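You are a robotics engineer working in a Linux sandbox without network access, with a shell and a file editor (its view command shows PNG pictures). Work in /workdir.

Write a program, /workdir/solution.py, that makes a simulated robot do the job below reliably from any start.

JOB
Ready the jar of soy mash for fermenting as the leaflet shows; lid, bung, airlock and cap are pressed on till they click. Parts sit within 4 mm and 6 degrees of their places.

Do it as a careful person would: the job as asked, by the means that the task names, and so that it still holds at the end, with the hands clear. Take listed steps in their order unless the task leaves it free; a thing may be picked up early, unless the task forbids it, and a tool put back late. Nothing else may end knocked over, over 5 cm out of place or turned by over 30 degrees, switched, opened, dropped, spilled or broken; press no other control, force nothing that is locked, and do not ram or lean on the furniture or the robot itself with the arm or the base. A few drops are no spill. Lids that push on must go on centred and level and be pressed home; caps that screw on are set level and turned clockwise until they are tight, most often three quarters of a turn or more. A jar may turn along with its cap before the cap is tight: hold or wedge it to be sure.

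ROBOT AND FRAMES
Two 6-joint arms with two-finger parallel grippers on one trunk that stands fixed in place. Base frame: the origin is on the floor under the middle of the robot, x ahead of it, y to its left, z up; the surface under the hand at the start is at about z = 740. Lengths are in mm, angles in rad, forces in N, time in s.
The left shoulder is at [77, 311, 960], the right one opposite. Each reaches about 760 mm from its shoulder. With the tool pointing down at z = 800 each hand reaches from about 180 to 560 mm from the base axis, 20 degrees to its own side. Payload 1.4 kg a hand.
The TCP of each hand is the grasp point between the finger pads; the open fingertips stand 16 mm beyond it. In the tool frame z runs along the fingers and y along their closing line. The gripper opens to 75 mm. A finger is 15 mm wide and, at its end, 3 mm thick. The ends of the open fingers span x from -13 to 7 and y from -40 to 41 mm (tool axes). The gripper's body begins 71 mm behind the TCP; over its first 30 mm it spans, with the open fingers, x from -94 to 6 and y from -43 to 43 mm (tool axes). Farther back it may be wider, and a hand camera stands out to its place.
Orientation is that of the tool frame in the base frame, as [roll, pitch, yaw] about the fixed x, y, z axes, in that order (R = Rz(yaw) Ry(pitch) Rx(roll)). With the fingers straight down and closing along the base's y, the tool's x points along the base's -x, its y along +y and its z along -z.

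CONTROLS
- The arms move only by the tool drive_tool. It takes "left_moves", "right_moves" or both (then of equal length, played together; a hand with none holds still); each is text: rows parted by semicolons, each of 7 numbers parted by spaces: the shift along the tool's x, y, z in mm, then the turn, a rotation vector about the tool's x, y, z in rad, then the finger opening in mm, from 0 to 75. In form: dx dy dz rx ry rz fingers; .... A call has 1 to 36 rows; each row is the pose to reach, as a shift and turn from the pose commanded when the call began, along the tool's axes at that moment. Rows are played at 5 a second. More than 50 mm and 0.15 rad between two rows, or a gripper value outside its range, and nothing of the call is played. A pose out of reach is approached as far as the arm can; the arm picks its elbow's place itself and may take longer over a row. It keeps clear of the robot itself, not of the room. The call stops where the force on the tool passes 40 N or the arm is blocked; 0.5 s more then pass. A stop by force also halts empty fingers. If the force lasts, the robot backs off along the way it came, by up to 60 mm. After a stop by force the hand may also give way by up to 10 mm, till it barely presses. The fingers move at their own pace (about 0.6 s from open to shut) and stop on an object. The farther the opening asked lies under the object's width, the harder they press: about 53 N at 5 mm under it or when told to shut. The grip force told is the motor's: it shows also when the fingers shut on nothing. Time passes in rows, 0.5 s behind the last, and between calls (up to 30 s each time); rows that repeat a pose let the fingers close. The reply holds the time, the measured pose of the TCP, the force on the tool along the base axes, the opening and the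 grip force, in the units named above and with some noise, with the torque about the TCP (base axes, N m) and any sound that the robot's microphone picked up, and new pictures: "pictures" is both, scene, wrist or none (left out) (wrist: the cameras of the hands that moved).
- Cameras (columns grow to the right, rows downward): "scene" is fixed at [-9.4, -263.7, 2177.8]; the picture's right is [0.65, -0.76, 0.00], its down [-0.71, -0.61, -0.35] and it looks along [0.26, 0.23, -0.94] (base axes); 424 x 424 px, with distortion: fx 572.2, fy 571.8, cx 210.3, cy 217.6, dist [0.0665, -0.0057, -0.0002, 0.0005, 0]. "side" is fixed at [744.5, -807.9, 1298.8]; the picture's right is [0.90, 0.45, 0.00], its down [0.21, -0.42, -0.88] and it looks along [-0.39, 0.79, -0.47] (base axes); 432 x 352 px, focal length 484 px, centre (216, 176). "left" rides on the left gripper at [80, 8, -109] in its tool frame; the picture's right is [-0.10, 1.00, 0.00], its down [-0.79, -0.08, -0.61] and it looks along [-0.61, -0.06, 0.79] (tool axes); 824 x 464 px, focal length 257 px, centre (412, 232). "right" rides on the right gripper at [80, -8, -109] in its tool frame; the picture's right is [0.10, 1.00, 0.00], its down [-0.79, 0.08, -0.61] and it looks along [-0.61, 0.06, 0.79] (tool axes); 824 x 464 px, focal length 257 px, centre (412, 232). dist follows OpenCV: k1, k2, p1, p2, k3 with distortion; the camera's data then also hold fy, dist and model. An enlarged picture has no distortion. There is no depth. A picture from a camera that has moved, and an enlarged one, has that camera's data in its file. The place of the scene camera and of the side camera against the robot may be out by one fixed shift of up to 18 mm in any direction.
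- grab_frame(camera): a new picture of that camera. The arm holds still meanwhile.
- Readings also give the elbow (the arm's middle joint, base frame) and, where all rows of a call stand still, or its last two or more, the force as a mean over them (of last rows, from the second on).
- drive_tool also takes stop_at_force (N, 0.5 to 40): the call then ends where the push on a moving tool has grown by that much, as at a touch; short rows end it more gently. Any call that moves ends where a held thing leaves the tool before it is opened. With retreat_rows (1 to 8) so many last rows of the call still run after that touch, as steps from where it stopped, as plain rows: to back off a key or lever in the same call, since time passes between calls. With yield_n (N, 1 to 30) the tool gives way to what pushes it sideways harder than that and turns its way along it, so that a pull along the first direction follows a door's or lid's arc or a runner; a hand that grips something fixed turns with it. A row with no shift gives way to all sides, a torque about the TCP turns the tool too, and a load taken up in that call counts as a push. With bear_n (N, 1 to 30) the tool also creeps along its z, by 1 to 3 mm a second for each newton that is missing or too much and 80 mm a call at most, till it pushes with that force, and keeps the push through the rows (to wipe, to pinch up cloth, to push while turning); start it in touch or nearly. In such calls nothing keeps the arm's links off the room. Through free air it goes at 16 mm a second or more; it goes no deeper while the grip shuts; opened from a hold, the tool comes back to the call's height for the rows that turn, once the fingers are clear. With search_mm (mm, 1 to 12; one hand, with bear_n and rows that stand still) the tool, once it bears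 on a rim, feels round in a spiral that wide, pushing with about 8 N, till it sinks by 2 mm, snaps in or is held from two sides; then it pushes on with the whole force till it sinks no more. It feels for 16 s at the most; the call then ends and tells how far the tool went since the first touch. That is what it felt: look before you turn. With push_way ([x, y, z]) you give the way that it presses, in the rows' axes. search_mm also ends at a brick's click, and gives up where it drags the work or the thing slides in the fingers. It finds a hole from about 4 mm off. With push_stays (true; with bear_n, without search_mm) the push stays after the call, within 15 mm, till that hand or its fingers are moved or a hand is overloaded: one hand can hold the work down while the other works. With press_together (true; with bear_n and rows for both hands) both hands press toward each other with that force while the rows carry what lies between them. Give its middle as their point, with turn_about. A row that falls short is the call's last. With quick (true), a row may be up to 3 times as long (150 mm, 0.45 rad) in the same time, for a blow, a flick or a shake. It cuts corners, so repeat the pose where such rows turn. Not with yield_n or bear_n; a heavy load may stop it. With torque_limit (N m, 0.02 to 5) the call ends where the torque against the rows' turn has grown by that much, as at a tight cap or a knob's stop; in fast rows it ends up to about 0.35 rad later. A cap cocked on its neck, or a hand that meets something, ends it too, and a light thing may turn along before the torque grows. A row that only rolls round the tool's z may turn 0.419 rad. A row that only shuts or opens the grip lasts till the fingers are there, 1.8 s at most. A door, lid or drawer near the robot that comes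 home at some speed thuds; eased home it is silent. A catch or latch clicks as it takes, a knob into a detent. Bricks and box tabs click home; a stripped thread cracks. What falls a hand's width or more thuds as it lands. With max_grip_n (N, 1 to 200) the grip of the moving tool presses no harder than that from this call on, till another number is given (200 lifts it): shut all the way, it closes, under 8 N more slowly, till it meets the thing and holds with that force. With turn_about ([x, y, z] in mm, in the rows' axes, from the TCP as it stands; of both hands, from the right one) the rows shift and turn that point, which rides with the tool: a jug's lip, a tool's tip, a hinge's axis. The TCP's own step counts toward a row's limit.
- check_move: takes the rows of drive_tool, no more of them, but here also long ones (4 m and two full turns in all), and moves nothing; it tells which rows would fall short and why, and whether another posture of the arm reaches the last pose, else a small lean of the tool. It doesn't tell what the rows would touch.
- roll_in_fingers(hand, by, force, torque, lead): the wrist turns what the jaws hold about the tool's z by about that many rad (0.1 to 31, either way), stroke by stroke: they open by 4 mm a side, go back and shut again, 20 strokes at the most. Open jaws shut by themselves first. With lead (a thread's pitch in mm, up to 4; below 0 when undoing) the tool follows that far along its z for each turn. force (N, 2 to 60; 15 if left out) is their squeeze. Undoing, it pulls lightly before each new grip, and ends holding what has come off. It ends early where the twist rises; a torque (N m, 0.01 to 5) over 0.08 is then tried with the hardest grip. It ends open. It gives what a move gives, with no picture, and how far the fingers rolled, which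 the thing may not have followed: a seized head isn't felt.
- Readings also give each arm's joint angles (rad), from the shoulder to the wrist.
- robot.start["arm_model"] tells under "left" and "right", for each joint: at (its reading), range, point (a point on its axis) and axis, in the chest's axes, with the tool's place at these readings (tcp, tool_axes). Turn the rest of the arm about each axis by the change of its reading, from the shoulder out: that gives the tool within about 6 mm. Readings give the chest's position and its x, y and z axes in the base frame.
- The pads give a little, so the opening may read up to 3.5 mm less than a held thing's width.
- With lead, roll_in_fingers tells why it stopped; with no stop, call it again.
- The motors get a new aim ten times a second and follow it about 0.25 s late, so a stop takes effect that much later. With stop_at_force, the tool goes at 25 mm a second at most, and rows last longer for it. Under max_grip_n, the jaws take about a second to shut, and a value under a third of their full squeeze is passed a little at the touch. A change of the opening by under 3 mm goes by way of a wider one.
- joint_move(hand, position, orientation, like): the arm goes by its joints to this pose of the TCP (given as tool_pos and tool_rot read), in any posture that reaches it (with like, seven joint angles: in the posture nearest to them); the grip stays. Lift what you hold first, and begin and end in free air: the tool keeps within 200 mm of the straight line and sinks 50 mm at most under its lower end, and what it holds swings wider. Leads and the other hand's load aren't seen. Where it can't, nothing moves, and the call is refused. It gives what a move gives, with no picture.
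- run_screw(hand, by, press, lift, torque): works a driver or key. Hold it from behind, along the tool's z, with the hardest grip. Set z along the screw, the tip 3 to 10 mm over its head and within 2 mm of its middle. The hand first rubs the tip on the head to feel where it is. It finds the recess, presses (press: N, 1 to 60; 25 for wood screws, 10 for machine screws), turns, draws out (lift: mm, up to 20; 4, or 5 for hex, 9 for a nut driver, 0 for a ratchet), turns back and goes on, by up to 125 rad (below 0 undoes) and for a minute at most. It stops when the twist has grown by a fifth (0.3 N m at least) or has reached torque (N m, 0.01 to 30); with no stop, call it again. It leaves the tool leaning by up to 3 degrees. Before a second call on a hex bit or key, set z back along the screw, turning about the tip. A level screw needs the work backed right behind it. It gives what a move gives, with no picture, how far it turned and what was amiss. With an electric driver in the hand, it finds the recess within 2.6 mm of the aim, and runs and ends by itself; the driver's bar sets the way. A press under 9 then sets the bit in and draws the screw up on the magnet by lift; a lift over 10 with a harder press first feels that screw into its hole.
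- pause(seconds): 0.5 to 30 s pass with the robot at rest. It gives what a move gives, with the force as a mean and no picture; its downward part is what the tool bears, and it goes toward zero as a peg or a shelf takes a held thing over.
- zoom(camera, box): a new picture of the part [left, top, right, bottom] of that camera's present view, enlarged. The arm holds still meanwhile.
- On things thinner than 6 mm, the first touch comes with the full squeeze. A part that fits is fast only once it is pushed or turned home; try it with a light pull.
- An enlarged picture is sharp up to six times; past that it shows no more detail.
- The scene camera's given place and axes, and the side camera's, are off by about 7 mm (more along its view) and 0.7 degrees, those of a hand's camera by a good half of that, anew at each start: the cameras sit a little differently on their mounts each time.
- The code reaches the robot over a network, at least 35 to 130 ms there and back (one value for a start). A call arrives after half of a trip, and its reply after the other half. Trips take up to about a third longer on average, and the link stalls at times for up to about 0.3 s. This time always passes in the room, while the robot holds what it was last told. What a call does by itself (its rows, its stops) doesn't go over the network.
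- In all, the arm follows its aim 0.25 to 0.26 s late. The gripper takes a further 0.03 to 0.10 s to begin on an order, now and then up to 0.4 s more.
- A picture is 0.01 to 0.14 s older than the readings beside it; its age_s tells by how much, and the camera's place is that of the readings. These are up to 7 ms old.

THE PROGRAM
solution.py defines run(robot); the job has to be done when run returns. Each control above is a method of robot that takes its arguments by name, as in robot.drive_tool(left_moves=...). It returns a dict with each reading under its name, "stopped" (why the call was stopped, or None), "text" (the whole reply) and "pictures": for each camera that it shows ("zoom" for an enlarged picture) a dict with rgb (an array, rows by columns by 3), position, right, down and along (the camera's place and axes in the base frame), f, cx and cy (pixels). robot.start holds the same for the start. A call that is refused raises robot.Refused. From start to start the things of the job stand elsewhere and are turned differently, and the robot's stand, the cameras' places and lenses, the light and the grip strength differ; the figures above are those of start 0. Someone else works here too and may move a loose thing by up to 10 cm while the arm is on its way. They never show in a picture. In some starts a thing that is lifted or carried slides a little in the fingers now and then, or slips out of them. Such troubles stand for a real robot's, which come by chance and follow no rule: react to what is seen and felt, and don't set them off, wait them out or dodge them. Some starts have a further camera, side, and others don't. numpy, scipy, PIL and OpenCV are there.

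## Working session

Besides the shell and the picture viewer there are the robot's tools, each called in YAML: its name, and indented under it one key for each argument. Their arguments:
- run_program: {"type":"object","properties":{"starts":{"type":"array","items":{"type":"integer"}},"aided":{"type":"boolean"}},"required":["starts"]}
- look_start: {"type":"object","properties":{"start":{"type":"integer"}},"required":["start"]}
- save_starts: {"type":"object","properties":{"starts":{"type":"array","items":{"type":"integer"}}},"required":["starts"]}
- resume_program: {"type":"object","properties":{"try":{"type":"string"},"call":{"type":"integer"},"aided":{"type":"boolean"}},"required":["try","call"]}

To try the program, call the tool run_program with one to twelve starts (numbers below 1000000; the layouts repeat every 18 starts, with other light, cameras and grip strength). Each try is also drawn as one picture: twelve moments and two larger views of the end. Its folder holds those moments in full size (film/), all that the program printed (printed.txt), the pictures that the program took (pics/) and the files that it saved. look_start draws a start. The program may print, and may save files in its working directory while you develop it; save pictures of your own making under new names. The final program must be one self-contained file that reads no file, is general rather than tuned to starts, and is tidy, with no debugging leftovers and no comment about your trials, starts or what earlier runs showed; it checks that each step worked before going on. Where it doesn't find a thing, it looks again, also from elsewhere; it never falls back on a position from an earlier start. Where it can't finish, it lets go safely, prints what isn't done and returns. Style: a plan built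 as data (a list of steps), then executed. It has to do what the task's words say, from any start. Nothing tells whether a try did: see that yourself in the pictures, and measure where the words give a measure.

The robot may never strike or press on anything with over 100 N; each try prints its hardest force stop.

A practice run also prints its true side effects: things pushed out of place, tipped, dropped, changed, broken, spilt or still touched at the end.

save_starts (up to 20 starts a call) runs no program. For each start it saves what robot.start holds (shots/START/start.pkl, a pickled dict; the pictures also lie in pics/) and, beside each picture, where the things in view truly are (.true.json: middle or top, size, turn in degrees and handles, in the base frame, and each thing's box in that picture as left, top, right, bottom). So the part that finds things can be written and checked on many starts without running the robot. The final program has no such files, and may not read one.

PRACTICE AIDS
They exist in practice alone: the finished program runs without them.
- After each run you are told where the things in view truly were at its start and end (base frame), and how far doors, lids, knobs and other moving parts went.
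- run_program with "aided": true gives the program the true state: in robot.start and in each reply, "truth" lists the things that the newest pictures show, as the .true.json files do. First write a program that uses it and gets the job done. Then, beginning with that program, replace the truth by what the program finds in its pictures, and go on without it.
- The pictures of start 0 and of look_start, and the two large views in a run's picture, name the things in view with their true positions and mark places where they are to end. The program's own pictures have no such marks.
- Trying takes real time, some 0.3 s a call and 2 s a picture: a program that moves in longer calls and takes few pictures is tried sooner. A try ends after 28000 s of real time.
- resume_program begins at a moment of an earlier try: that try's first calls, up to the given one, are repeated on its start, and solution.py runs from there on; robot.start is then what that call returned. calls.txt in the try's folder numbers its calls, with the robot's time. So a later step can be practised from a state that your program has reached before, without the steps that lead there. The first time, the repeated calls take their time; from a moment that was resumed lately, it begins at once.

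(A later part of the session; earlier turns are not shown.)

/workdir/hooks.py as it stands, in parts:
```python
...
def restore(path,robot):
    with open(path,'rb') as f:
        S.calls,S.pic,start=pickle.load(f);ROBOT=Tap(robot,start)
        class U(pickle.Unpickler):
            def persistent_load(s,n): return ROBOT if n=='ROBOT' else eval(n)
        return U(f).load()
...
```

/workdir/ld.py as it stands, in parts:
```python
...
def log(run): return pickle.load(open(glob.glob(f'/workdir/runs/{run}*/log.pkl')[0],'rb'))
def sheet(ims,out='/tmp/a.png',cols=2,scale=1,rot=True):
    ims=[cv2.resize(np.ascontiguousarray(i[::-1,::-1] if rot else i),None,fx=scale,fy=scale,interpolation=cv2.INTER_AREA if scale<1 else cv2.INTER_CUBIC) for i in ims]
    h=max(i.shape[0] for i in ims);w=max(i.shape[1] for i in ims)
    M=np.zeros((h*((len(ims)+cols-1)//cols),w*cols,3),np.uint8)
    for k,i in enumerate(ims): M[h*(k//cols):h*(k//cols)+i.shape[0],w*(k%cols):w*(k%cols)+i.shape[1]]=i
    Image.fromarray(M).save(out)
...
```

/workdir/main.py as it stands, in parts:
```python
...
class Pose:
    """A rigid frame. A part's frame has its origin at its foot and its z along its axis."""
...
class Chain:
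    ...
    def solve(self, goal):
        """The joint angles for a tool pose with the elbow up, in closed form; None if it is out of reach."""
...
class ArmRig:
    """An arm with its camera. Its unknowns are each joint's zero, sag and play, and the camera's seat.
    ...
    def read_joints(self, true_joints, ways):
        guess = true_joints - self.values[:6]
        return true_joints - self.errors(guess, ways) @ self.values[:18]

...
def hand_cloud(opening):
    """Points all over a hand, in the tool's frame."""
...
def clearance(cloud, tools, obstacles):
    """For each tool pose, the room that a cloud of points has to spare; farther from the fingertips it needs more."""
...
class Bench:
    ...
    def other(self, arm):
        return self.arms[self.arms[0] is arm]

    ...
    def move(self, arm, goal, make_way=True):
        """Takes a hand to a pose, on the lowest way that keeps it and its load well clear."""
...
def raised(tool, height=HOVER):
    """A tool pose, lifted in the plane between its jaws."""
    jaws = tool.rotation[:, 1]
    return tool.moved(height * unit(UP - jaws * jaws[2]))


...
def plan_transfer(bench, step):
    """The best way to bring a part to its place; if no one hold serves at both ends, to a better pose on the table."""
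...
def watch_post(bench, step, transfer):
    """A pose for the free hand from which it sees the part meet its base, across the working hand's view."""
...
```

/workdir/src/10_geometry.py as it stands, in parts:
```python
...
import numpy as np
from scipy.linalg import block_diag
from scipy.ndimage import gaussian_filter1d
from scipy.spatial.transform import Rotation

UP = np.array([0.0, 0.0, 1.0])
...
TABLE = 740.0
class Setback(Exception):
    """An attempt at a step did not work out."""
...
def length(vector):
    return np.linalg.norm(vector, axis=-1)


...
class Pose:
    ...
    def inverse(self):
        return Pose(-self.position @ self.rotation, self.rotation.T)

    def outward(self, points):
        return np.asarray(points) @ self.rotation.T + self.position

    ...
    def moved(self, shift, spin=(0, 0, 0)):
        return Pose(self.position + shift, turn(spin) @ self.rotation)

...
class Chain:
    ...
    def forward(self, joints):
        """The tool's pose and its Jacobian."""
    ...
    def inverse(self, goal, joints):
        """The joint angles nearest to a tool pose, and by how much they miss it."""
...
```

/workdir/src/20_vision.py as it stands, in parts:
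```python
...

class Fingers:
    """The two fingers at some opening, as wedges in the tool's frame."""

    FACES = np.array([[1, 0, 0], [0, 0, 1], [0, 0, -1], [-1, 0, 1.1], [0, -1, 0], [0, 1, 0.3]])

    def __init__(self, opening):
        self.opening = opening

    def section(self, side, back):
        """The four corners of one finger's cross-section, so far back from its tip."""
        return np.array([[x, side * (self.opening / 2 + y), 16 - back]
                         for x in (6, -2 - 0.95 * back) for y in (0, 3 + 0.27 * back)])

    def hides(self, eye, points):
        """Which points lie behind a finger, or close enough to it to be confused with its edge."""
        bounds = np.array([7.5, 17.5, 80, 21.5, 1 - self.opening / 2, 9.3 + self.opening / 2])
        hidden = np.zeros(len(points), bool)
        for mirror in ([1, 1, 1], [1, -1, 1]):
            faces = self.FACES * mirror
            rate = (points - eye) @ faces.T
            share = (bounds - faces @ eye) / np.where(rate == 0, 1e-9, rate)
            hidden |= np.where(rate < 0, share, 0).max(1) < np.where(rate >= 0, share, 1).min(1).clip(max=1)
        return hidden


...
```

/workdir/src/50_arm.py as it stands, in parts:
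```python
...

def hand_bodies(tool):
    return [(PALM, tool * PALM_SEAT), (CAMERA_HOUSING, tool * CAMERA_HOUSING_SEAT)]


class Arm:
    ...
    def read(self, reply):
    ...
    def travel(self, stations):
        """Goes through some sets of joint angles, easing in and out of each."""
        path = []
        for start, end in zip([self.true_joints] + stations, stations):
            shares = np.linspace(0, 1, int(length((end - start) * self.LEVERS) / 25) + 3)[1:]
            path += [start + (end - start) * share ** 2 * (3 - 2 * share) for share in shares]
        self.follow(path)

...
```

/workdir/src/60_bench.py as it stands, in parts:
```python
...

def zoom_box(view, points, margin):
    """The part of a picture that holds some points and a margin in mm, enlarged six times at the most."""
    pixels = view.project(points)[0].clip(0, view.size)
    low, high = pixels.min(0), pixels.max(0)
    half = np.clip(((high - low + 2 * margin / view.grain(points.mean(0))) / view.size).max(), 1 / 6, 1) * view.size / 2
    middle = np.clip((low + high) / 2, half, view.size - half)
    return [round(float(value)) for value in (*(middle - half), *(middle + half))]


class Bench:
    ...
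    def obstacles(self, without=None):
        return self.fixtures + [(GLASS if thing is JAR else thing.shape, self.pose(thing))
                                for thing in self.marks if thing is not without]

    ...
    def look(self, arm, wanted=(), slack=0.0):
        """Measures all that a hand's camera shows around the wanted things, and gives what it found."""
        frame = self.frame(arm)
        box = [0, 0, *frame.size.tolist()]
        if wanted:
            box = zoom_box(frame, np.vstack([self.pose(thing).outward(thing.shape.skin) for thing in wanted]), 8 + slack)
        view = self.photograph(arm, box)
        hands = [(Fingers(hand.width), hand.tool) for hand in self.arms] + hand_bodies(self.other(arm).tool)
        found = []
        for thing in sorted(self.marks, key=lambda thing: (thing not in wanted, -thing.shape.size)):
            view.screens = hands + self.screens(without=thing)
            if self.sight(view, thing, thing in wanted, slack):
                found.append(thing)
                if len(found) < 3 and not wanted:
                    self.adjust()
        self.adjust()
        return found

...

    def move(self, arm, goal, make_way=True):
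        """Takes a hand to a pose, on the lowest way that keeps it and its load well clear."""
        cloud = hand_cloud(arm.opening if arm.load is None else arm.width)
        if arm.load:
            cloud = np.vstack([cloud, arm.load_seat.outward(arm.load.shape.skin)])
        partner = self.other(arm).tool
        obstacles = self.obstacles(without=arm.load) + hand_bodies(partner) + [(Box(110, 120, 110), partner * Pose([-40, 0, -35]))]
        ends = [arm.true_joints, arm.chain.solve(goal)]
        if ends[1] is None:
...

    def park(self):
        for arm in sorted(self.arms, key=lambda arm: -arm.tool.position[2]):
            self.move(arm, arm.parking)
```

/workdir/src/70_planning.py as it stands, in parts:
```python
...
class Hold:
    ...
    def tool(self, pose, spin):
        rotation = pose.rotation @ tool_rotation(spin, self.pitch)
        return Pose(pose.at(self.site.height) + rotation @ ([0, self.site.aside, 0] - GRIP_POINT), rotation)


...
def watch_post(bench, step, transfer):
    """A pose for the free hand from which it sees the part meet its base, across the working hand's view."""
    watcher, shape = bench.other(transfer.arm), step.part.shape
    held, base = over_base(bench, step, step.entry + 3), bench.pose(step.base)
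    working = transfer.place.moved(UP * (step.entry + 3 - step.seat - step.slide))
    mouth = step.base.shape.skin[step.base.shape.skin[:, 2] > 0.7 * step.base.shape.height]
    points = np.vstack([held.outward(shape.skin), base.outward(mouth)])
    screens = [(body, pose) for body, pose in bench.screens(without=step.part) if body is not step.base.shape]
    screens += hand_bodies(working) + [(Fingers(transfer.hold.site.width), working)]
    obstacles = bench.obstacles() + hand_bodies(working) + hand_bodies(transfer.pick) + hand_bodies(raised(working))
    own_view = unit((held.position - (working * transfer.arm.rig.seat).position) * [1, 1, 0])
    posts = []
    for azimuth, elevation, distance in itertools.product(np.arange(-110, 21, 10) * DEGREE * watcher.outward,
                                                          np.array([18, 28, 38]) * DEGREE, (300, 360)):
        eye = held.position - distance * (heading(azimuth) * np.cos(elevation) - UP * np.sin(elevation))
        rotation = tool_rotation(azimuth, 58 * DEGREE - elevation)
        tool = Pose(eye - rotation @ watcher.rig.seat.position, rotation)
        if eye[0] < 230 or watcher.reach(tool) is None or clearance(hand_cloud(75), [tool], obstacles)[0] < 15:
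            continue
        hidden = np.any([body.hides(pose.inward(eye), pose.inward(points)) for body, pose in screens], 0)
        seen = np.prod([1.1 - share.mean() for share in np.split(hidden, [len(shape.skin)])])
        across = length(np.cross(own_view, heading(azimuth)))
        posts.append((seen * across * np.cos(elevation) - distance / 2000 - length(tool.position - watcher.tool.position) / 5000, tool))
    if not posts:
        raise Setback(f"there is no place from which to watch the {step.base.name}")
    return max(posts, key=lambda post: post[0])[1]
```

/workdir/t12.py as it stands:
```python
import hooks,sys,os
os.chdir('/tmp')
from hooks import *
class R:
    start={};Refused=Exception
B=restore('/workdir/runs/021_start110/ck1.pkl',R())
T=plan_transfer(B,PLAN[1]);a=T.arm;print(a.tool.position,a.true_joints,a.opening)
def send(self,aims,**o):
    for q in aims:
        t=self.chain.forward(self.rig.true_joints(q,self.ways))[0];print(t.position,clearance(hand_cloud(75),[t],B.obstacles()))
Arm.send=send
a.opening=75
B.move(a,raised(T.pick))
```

```bash
cd /workdir && ls runs/021_start110/ runs/021_start110/film; tail -8 runs/021_start110/calls.txt | cut -c1-400; python3 -c "
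from ld import *
d=log('020_start110');print(d['start']['left_tool_pos'],d['start']['right_tool_pos'])
import glob
f=sorted(glob.glob('runs/021_start110/film/*'))
ims=[np.array(Image.open(x).convert('RGB')) for x in f];print([(x[-14:],i.shape) for x,i in zip(f,ims)])
sheet([ims[10],ims[11],np.array(Image.open('runs/021_start110/L017.jpg')),np.array(Image.open('runs/021_start110/L016.jpg'))],rot=False)
"
```

```text
runs/021_start110/:
L002.jpg
L002.pkl
L003.jpg
L003.pkl
L004.jpg
L004.pkl
L005.jpg
L005.pkl
L006.jpg
L006.pkl
L007.jpg
L007.pkl
L008.jpg
L008.pkl
L009.jpg
L009.pkl
L010.jpg
L010.pkl
L011.jpg
L011.pkl
L012.jpg
L012.pkl
L013.jpg
L013.pkl
L014.jpg
L014.pkl
L015.jpg
L015.pkl
L016.jpg
L016.pkl
L017.jpg
L017.pkl
S001.jpg
S001.pkl
calls.txt
ck0.pkl
ck1.pkl
film
film.png
pics
printed.txt
solution.py
trace.txt

runs/021_start110/film:
00_0s.png
01_8s.png
02_42s.png
03_53s.png
04_75s.png
05_83s.png
06_94s.png
07_104s.png
08_116s.png
09_125s.png
10_142s.png
11_147s.png
58 129.6 s drive_tool
59 130.6 s drive_tool
60 133.2 s drive_tool
61 133.2 s zoom
62 135.0 s zoom
63 141.9 s drive_tool
64 146.5 s drive_tool
65 146.6 s zoom
[255.0, 95.1, 1028.0] [270.6, -453.8, 989.9]
[('film/00_0s.png', (400, 640, 3)), ('film/01_8s.png', (400, 640, 3)), ('ilm/02_42s.png', (400, 640, 3)), ('ilm/03_53s.png', (400, 640, 3)), ('ilm/04_75s.png', (400, 640, 3)), ('ilm/05_83s.png', (400, 640, 3)), ('ilm/06_94s.png', (400, 640, 3)), ('lm/07_104s.png', (400, 640, 3)), ('lm/08_116s.png', (400, 640, 3)), ('lm/09_125s.png', (400, 640, 3)), ('lm/10_142s.png', (400, 640, 3)), ('lm/11_147s.png', (400, 640, 3))]
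```

View /tmp/a.png

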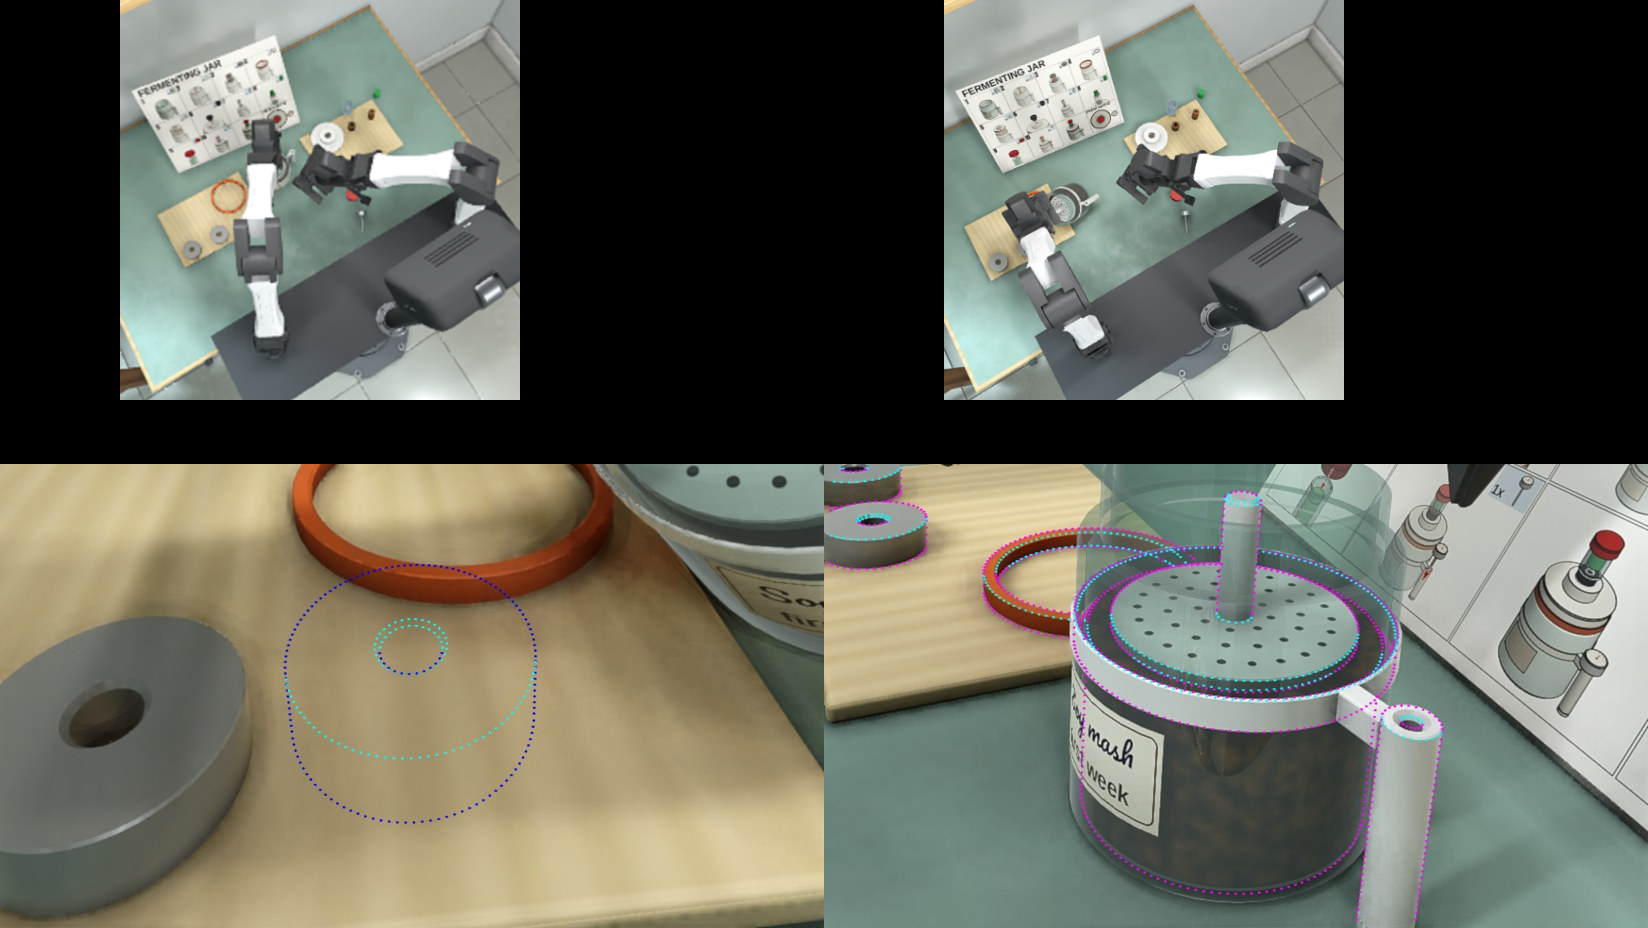

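```bash
cd /workdir && python3 -c "
from ld import *
for s in range(18):
    st=pickle.load(open(f'shots/{s}/start.pkl','rb'))
    r=[ArmRig(st,k).rough_seat for k in('left','right')];print(s,r[0].position,r[0].axis,r[1].position,st['left_tool_pos'],st['right_tool_pos'])
st=log('020_start110')['start'];r=[ArmRig(st,k).rough_seat for k in('left','right')];print(s,r[0].position,r[0].axis,r[1].position,st['left_joint angles'])
sheet([np.array(Image.open('runs/021_start110/L%03d.jpg'%i)) for i in (9,10,15,4)],rot=False)
"; sed -n 1,5p runs/021_start110/calls.txt; cat runs/021_start110/printed.txt | head
```

```text
0 [  79.88    8.06 -108.61] [-0.61 -0.06  0.79] [  81.24   -8.12 -108.87] [268.6, 459.0, 990.5] [257.2, -467.1, 990.1]
1 [  79.81    8.   -108.79] [-0.61 -0.06  0.79] [  80.79   -8.57 -108.53] [285.3, 424.2, 986.7] [232.1, -494.5, 989.0]
2 [  79.82    7.94 -108.39] [-0.61 -0.06  0.79] [  80.88   -6.97 -108.52] [295.4, 154.3, 991.2] [272.3, -455.3, 991.6]
3 [  79.98    8.36 -108.3 ] [-0.61 -0.06  0.79] [  81.2    -7.84 -108.33] [268.7, 452.8, 987.6] [289.1, -167.1, 1029.4]
4 [  80.16    7.4  -108.86] [-0.61 -0.06  0.79] [  79.74   -6.61 -108.01] [283.7, 428.7, 988.4] [324.9, -223.6, 990.8]
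5 [  80.35    7.58 -108.61] [-0.61 -0.06  0.79] [  78.96   -8.48 -108.74] [260.8, 78.0, 991.6] [233.6, -499.7, 990.9]
6 [  80.24    7.8  -108.49] [-0.61 -0.06  0.79] [  79.34   -8.45 -108.5 ] [288.5, 419.3, 989.7] [227.6, -498.0, 990.0]
7 [  80.24    7.5  -108.68] [-0.61 -0.06  0.79] [  78.95   -7.11 -108.16] [264.6, 462.7, 990.0] [265.0, -464.0, 990.1]
8 [  79.45    7.71 -108.23] [-0.61 -0.06  0.79] [  80.37   -6.52 -107.8 ] [303.4, 388.2, 989.6] [315.8, -235.7, 991.5]
9 [  80.09    7.32 -108.47] [-0.61 -0.06  0.79] [  79.75   -6.86 -108.49] [269.3, 457.5, 989.5] [256.8, -468.2, 990.3]
10 [  80.39    7.8  -108.26] [-0.61 -0.06  0.79] [  79.38   -8.55 -107.89] [256.7, 471.8, 990.0] [268.4, -453.5, 988.7]
11 [  79.98    7.35 -108.42] [-0.61 -0.06  0.79] [  79.55   -6.5  -108.48] [268.5, 459.3, 988.5] [260.0, -467.7, 989.2]
12 [  80.43    7.19 -108.36] [-0.61 -0.06  0.79] [  78.7    -7.95 -108.13] [311.6, 116.9, 991.2] [296.7, -151.2, 990.5]
13 [  80.55    7.4  -108.39] [-0.61 -0.06  0.79] [  78.88   -8.1  -108.15] [267.7, 454.0, 988.4] [258.2, -470.0, 989.9]
14 [  80.78    7.44 -108.53] [-0.61 -0.06  0.79] [  78.73   -7.74 -108.61] [270.7, 456.2, 989.2] [308.0, -125.8, 990.5]
15 [  79.81    8.08 -108.87] [-0.61 -0.06  0.79] [  81.21   -7.18 -108.43] [277.4, 446.7, 990.6] [292.4, -160.3, 991.1]
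16 [  80.64    7.87 -108.41] [-0.61 -0.06  0.79] [  80.06   -9.18 -108.43] [313.7, 109.9, 992.2] [256.4, -468.4, 1023.1]
17 [  80.42    8.1  -108.28] [-0.61 -0.06  0.79] [  79.87   -9.25 -108.19] [269.6, 450.3, 987.8] [254.9, -473.5, 988.9]
17 [  80.66    7.78 -108.05] [-0.61 -0.06  0.79] [  78.82   -8.43 -108.22] [0.705, 0.176, 0.0, 1.442, 1.518, 1.562, 0.702]
1 0.8 s joint_move
2 1.6 s joint_move
3 8.2 s drive_tool
4 9.6 s drive_tool
5 9.7 s zoom
^^^^^^^^
  File "/workdir/hooks.py", line 41, in g
    r=f(*a,**k)
  File "/workdir/main.py", line 1536, in fit
    transfer = take(bench, step)
  File "/workdir/main.py", line 1422, in take
    raise Setback(f"the {part.name} is not where it was")
main.Setback: the first weight is not where it was
```

View /tmp/a.png

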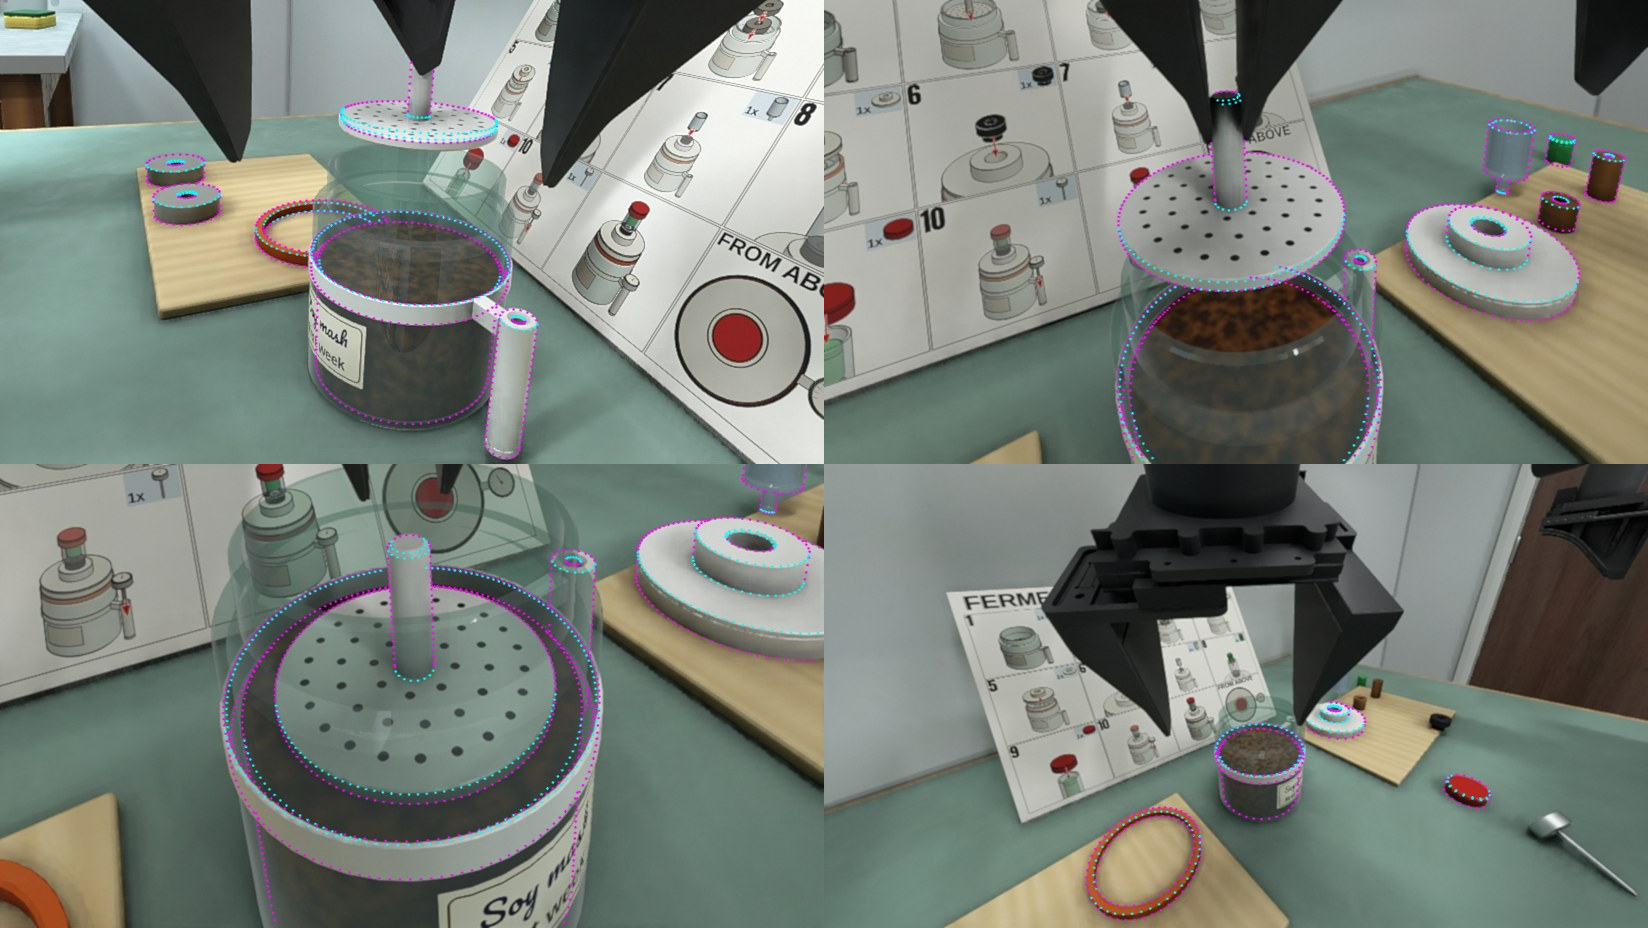

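```bash
cd /workdir && cat >> t12.py <<'EOF'
print('with watcher')
B=restore('/workdir/runs/021_start110/ck1.pkl',R())
T=plan_transfer(B,PLAN[1]);a=T.arm;w=B.other(a);W=watch_post(B,PLAN[1],T);w.joints=w.rig.read_joints(w.chain.solve(W),w.ways);print(W.position,'gap',clearance(hand_cloud(75),[a.tool],[(Box(110, 120, 110), W * Pose([-40, 0, -35]))]))
a.opening=75
B.move(a,raised(T.pick))
EOF
python3 t12.py | sed -n '/with watcher/,$p' | head -12
```

```text
with watcher
[370.   -9.9 920. ] gap [-16.9]
[503.9  70.7 881.2] [4.5]
[506.7  76.1 887.2] [10.6]
[506.5  87.  884.5] [13.6]
[505.2  99.8 881.1] [14.6]
[503.5 116.3 876.9] [15.6]
[500.7 134.7 872.2] [1.1]
[496.5 154.3 867. ] [3.]
[490.8 174.5 861.5] [19.7]
[483.8 194.6 855.9] [34.9]
[475.5 214.  850.3] [44.3]
```

```bash
cd /workdir && python3 - <<'EOF'
p='src/60_bench.py';s=open(p).read()
a=s.index('    def move(self, arm');b=s.index('    def park(self)')
s=s[:a]+'''    def route(self, arm, goal, joints):
        """The stations of the lowest way to a pose that keeps a hand and its load well clear; None if there is none."""
        cloud = hand_cloud(arm.opening if arm.load is None else arm.width)
        if arm.load:
            cloud = np.vstack([cloud, arm.load_seat.outward(arm.load.shape.skin)])
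        surroundings = self.obstacles(without=arm.load), [(HAND, self.other(arm).tool)]
        best, most = None, -np.inf
        for detour, level in itertools.product(([], [arm.chain.solve(arm.parking)]), TABLE + np.arange(0, 360, 40)):
            up, over = (arm.chain.inverse(pose.moved(UP * max(level - pose.position[2], 0)), near)[0]
                        for pose, near in ((arm.tool, arm.true_joints), (goal, joints)))
            legs = list(itertools.pairwise([arm.true_joints, up, *detour, over, joints]))
            tools = [arm.chain.forward(between)[0] for start, end in legs
                     for between in np.linspace(start, end, int(length((end - start) * arm.LEVERS) / 12) + 2)]
            margin = min(route_margin(tools, clearance(cloud, tools, obstacles)) for obstacles in surroundings)
            if margin > most + 1:
                best, most = [end for start, end in legs if abs(end - start).max() > 0.005], margin
            if most > -2:
                break
        return best

    def move(self, arm, goal):
        """Takes a hand to a pose; the other hand is parked if it is in the way."""
        joints, other = arm.chain.solve(goal), self.other(arm)
        if joints is None:
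            raise Setback(f"the {arm.side} arm cannot reach that far")
        if abs(joints - arm.true_joints).max() < 0.025:
            return
        stations = self.route(arm, goal, joints)
        if stations is None:
            other.travel(self.route(other, other.parking, other.chain.solve(other.parking)) or [other.true_joints])
            stations = self.route(arm, goal, joints)
        if stations is None:
            raise Setback(f"the {arm.side} arm has no clear way")
        arm.travel(stations)

'''+s[b:]
s=s.replace('''def zoom_box(''','''def route_margin(tools, gaps):
    """How much more room a way has than is wanted, which grows with the distance from its ends."""
    places = np.array([tool.position for tool in tools])
    from_ends = length(places - places[[0, -1], None])
    if (gaps[from_ends.min(0) > 12] < 0).any():
        return -np.inf
    return (gaps - (gaps[[0, -1], None] + 0.15 * from_ends).min(0).clip(max=25)).min()


def zoom_box(''')
open(p,'w').write(s)
p='src/20_vision.py';s=open(p).read()
s=s.replace('''class Fingers:''','''class Cloud:
    """A body known by points on it that lie some 20 mm apart."""

    def __init__(self, points):
        self.tree = cKDTree(points)

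    def distance(self, points):
        return self.tree.query(points, distance_upper_bound=100)[0].clip(max=100) - 10


class Fingers:''')
open(p,'w').write(s)
p='src/10_geometry.py';s=open(p).read()
s=s.replace('from scipy.linalg import block_diag\n','').replace('from scipy.spatial.transform','from scipy.spatial import cKDTree\nfrom scipy.spatial.transform')
open(p,'w').write(s)
p='src/50_arm.py';s=open(p).read()
s=s.replace('''def hand_bodies(tool):
''','''HAND = Cloud(np.vstack([hand_cloud(75), hand_cloud(20)]))


def hand_screens(tool):
''')
open(p,'w').write(s)
p='src/70_planning.py';s=open(p).read()
s=s.replace("bench.obstacles() + hand_bodies(working) + hand_bodies(transfer.pick) + hand_bodies(raised(working))","bench.obstacles() + [(HAND, tool) for tool in (transfer.pick, transfer.place, working, raised(working))]")
s=s.replace('[tool], obstacles)[0] < 15','[tool], obstacles)[0] < 20')
open(p,'w').write(s)
EOF
sed -i 's/hand_bodies/hand_screens/g' src/*.py; python3 -V; python3 build.py;  python3 t12.py | sed -n '/with watcher/,$p' | head -8
```

```text
Python 3.13.15
with watcher
[370.   -9.9 920. ] gap [-16.9]
[506.1  62.2 902. ] [26.5]
[505.9  62.3 909.4] [32.8]
[502.9  71.5 902.7] [26.1]
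[502.5  79.2 903.4] [27.3]
[505.5  89.7 906.1] [31.5]
[503.4 104.2 907.1] [35.5]
```

run_program:
  starts: [110,111]
  aided: true

```text
start 110: the program ran to its end; ended at 163 s after 78 calls; force stops 0; side effects: jar plate is still touched; picture: runs/022_start110/film.png
truly, at the start (base frame, mm): mash jar middle [514.0, 45.0, 800.0], turned -82.0 degrees; pressing plate middle [528.0, 380.0, 773.0], turned -90.0 degrees; stoneware weight middle [423.0, 385.0, 758.0], turned -90.0 degrees; stoneware weight middle [423.0, 295.0, 758.0], turned -90.0 degrees; sealing ring middle [518.0, 215.0, 754.0], turned -90.0 degrees; airlock float middle [583.0, -372.0, 754.0], turned -101.0 degrees; dial thermometer middle [238.0, -96.0, 750.0], turned -108.0 degrees; jar lid middle [529.0, -148.0, 765.0], turned -19.0 degrees; bored bung middle [394.0, -254.0, 761.0], turned 5.0 degrees; airlock middle [574.0, -250.0, 783.0], turned 23.0 degrees; airlock cap middle [329.0, -120.0, 747.0], turned 49.0 degrees; airlock board middle [483.0, -210.0, 765.0], turned -90.0 degrees; weight board middle [483.0, 290.0, 745.0], turned -90.0 degrees
truly, at the end (base frame, mm): mash jar middle [508.0, 48.0, 801.0], turned -81.0 degrees; pressing plate middle [500.0, 68.0, 853.0], turned -123.0 degrees; stoneware weight middle [423.0, 385.0, 758.0], turned -90.0 degrees; stoneware weight middle [423.0, 295.0, 758.0], turned -90.0 degrees; sealing ring middle [518.0, 215.0, 754.0], turned -90.0 degrees; airlock float middle [583.0, -372.0, 754.0], turned -101.0 degrees; dial thermometer middle [238.0, -96.0, 750.0], turned -108.0 degrees; jar lid middle [529.0, -148.0, 765.0], turned -19.0 degrees; bored bung middle [394.0, -254.0, 761.0], turned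 5.0 degrees; airlock middle [574.0, -250.0, 783.0], turned 23.0 degrees; airlock cap middle [329.0, -120.0, 747.0], turned 49.0 degrees; jar leaflet middle [743.0, 95.0, 873.0], turned -96.0 degrees; weight board middle [483.0, 290.0, 745.0], turned -90.0 degrees; airlock board middle [483.0, -210.0, 765.0], turned -90.0 degrees
, step, transfer)
    ~~~~~~^^^^^^^^^^^^^^^^^^^^^^^
  File "/workdir/main.py", line 1527, in insert
    bench.move(arm, held)
    ~~~~~~~~~~^^^^^^^^^^^
  File "/workdir/main.py", line 1286, in move
    raise Setback(f"the {arm.side} arm has no clear way")
main.Setback: the left arm has no clear way

start 111: the program ran to its end; ended at 155 s after 74 calls; force stops 0; side effects: none; picture: runs/022_start111/film.png
truly, at the start (base frame, mm): mash jar middle [554.0, 52.0, 800.0], turned -83.0 degrees; pressing plate middle [676.0, 345.0, 763.0], turned 27.0 degrees; stoneware weight middle [473.0, 385.0, 758.0], turned -90.0 degrees; stoneware weight middle [473.0, 295.0, 758.0], turned -90.0 degrees; sealing ring middle [568.0, 215.0, 754.0], turned -90.0 degrees; airlock float middle [464.0, -41.0, 754.0], turned 8.0 degrees; dial thermometer middle [623.0, -342.0, 766.0], turned 174.0 degrees; jar lid middle [614.0, -125.0, 765.0], turned 91.0 degrees; bored bung middle [460.0, -213.0, 761.0], turned -100.0 degrees; airlock middle [399.0, -134.0, 773.0], turned 116.0 degrees; airlock cap middle [396.0, -312.0, 747.0], turned 179.0 degrees; weight board middle [533.0, 290.0, 745.0], turned -90.0 degrees
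truly, at the end (base frame, mm): mash jar middle [554.0, 52.0, 800.0], turned -83.0 degrees; pressing plate middle [554.0, 69.0, 829.0], turned -5.0 degrees; stoneware weight middle [539.0, 324.0, 758.0], turned -92.0 degrees; stoneware weight middle [473.0, 295.0, 758.0], turned -90.0 degrees; sealing ring middle [568.0, 215.0, 754.0], turned -90.0 degrees; airlock float middle [464.0, -41.0, 754.0], turned 8.0 degrees; dial thermometer middle [623.0, -342.0, 766.0], turned 174.0 degrees; jar lid middle [614.0, -125.0, 765.0], turned 91.0 degrees; bored bung middle [460.0, -213.0, 761.0], turned -100.0 degrees; airlock middle [399.0, -134.0, 773.0], turned 116.0 degrees; airlock cap middle [396.0, -312.0, 747.0], turned 179.0 degrees; weight board middle [533.0, 290.0, 745.0], turned -90.0 degrees; airlock board middle [533.0, -210.0, 765.0], turned -90.0 degrees; jar leaflet middle [789.0, 47.0, 873.0], turned -89.0 degrees
^^^^^^^^
  File "/workdir/hooks.py", line 41, in g
    r=f(*a,**k)
  File "/workdir/main.py", line 1559, in fit
    transfer = take(bench, step)
  File "/workdir/main.py", line 1445, in take
    raise Setback(f"the {part.name} is not where it was")
main.Setback: the first weight is not where it was
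```

```bash
cd /workdir && sed -n '/STEP 0/,/Traceback/p' runs/022_start110/trace.txt | cut -c1-170 | grep -v vsTruth; sed -n '/STEP 0/,/Traceback/p' runs/022_start111/trace.txt | cut -c1-150 | grep -v vsTruth
```

```text
[33 65] === STEP 0 pressing plate real 107 cpu 22
[33 65] plan pressing plate left final c0.5 h39 ph36 [523. 383. 798.] az9 p36 -> [508.  66. 860.] az-24 p36
[36 78] look L008 l g plate q0.90 d[-0.9 -0.  -0. ]
[40 84] settle n=2 [-0.  -0.1  0.7  0.1 -0.2  0. ]
[41 86] fingers 0 -> 10.7 tool [521.7 383.1 797.2] F [ 0.5  0.  -0.1]
[44 95] look L009 r jar q0.82 d[ 0.2 -1.5 -0.3]; g plate q0.78 d[ 5.1  7.8 -1.8]; ng ring q0.86; sleeve q0.90;  weight q0.90;  weight q0.86
[45 95] look L010 l jar q0.70 d[-1.8  1.1  0.3]; g plate q0.83 d[-5.4 -7.  -0.3]; lid q0.84; airlock q0.70; sleeve q0.64; gh post q0.93; float q0.81; ow post q0.83
[45 95]    held-vs-entry [ 1.7  1.5 21.8  0.6 -0.1]
[49 106] settle n=2 [-0.3 -0.1  1.1 -0.1 -0.2  0.1]
[50 106] look L011 r jar q0.71 d[ 1.3 -0.4 -0.2]; g plate q0.74 d[-0.  -0.   0.5]; ng ring q0.85; sleeve q0.90;  weight q0.93;  weight q0.91
[51 106] look L012 l jar q0.72 d[ 0.1  0.2 -0. ]; g plate q0.82 d[-0.1 -0.5  0.1]; lid q0.82; airlock q0.67; sleeve q0.71; float q0.83; ow post q0.83
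[51 106]    held-vs-entry [-1.3  0.2  2.8  0.2  0.1]
[60 119] settle n=9 [ 0.2 -0.1 -0.6 -0.1  0.2 -0.1]
[61 119] look L013 r jar q0.71 d[ 0.1 -0.1  0.1]; g plate q0.74 d[ 0.2  0.2 -0.4]; ng ring q0.84; sleeve q0.91;  weight q0.92;  weight q0.93
[62 119] look L014 l jar q0.73 d[-0.1  0.1  0. ]; g plate q0.83 d[-0.2 -0.3  0.1]; lid q0.83; airlock q0.78; sleeve q0.60; float q0.84; ow post q0.83
[62 119]    held-vs-entry [-0.1 -0.1  3.2  0.1 -0.2]
[64 128] lower True vs seat [-1.2  0.6  0.2  0.   0.1] F [-2.4  0.6 -1.3]
[65 129] fingers 19 -> 18.9 tool [506.5  65.6 853.2] F [-1.5  0.2 -0.8]
[67 131] look L015 l jar q0.70 d[-0.1  0.  -0. ]; g plate q0.88 d[-0.4  0.  -1.2]; lid q0.81; airlock q0.74; sleeve q0.62
[68 131] look L016 r jar q0.65 d[ 0.1 -0.1  0. ]; g plate q0.72 d[ 1.9  5.6 -0.7]; ng ring q0.78; sleeve q0.92;  weight q0.95;  weight q0.88
[68 131] CHECK pressing plate False [ 1.3  5.7 -1.9 -1.2  0.7]
[68 131] plan pressing plate left final c0.9 h39 ph30 [509.  71. 852.] az-16 p30 -> [508.  65. 860.] az-24 p30
[70 139] look L017 l g plate q0.78 d[-0.5 -6.1  0.3]; jar q0.65; !sleeve q0.71
[70 139] plan pressing plate left final c0.7 h39 ph36 [508.  64. 852.] az-25 p35 -> [507.  65. 860.] az-24 p36
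[72 144] look L018 l g plate q0.77 d[-1.3  0.5  1.4]; jar q0.68; lid q0.82; sleeve q0.59
[75 150] settle n=1 [ 0.1 -0.1 -0.2  0.3 -0.1  0.1]
[76 152] fingers 0 -> 10.4 tool [507.3  64.8 854.1] F [-0.5  0.7  0.3]
[78 162] SETBACK the left arm has no clear way
[78 162] Traceback (most recent call last):
[33 67] === STEP 0 pressing plate real 111 cpu 24
[33 67] plan pressing plate left final c0.7 h39 ph42 [670. 352. 788.] az8 p41 -> [549.  76. 860.] az-24 p42
[36 81] look L008 l g plate q0.89 d[-0.7  0.3 -0.2]
[40 88] settle n=2 [ 0.4 -0.  -0.8  0.   0.5  0. ]
[41 89] fingers 0 -> 10.6 tool [668.1 352.1 789. ] F [ 0.8  1.2 -0.3]
[44 99] look L009 r jar q0.87 d[ 0.4  0.2 -0.1]; g plate q0.78 d[ 0.5  2.3 -1.9]; ng ring q0.85; sleeve q0.89;  weight q0.83;  weight q0.90
[45 99] look L010 l jar q0.79 d[-0.6  1.3 -0.2]; g plate q0.90 d[-0.9  0.4  0.2]; lid q0.92; mometer q0.83; sleeve q0.64; gh post q0.93; ow post q0.86
[45 99]    held-vs-entry [-3.5  1.2 20.6  0.6  1.2]
[54 115] settle n=7 [ 0.   0.2  0.1  0.  -0.1  0. ]
[55 115] look L011 r jar q0.84 d[ 0.1 -0.1 -0.1]; g plate q0.71 d[ 0.3  0.2 -0.1]; ng ring q0.81; sleeve q0.88;  weight q0.81;  weight q0.91
[56 115] look L012 l jar q0.73 d[-0.   0.4 -0. ]; g plate q0.89 d[-0.3 -0.5  0.2]; lid q0.82; mometer q0.87; sleeve q0.65; gh post q0.91; ow post q0.9
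[56 115]    held-vs-entry [-0.2 -0.9  3.1  0.  -0.2]
[63 126] settle n=7 [-0.4  0.1 -0.4 -0.2  0.3 -0.1]
[64 126] look L013 r jar q0.85 d[ 0.1 -0.1 -0.1]; g plate q0.72 d[ 0.2  0.2 -0.5]; ng ring q0.82; sleeve q0.90;  weight q0.82;  weight q0.88
[65 126] look L014 l jar q0.76 d[ 0.   0.2 -0. ]; g plate q0.87 d[-0.2 -0.4  0.2]; lid q0.88; mometer q0.84; sleeve q0.68; gh post q0.91; ow post q0.8
[65 126]    held-vs-entry [ 0.2 -0.5  3.1  0.1 -0.4]
[67 135] lower True vs seat [ 1.3 -1.5 -0.3 -0.1 -0. ] F [-0.7  0.5 -0.1]
[68 136] fingers 18 -> 18.7 tool [551.2  77.2 853.3] F [0.2 0.6 0.7]
[70 139] look L015 l jar q0.70 d[-0.1  0.  -0. ]; g plate q0.87 d[ 2.6 -0.2 -0.9]; lid q0.86; mometer q0.76; sleeve q0.67
[71 139] look L016 r jar q0.72 d[ 0.2 -0.1 -0. ]; g plate q0.84 d[-0.7  0.5  0.7]; ng ring q0.78; sleeve q0.92;  weight q0.79;  weight q0.91
[71 139] CHECK pressing plate True [ 1.8  0.4 -0.1  0.  -0.1]
[71 139] === STEP 1 first weight real 252 cpu 42
[71 139] plan first weight left final c1.5 h15 ph30 [466. 391. 774.] az7 p30 -> [552.  78. 863.] az-24 p30
[74 155] look L017 l ! weight q0.18 d[-0. -0.  0.]
[74 155] SETBACK the first weight is not where it was
[74 155] Traceback (most recent call last):
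```

```bash
cd /workdir && cat > sh.py <<'EOF'
import sys,glob,cv2,numpy as np
# usage: sh.py scale run:idx,idx ...
sc=float(sys.argv[1]);ims=[]
for a in sys.argv[2:]:
    r,idx=a.split(':')
    for i in idx.split(','):
        im=cv2.imread(glob.glob(f'/workdir/runs/{r}/[LS]{int(i):03d}.jpg')[0])
        if im.shape[1]==824: im=im[:,110:714]
        else: k=464/im.shape[0];im=cv2.resize(im,None,fx=k,fy=k,interpolation=cv2.INTER_AREA)
        im=cv2.resize(im,None,fx=sc,fy=sc,interpolation=cv2.INTER_AREA).copy();cv2.putText(im,r[-3:]+':'+i,(3,14),0,.5,(0,255,255),1);ims.append(im)
cols=min(len(ims),max(1,int(1850/ims[0].shape[1])));h=max(i.shape[0] for i in ims);w=max(i.shape[1] for i in ims)
M=np.zeros((h*((len(ims)+cols-1)//cols),w*cols,3),np.uint8)
for k,i in enumerate(ims): M[h*(k//cols):h*(k//cols)+i.shape[0],w*(k%cols):w*(k%cols)+i.shape[1]]=i
cv2.imwrite('/tmp/a.png',M)
EOF
python3 sh.py 1 022_start110:9,15,16
```

```text
(no output)
```

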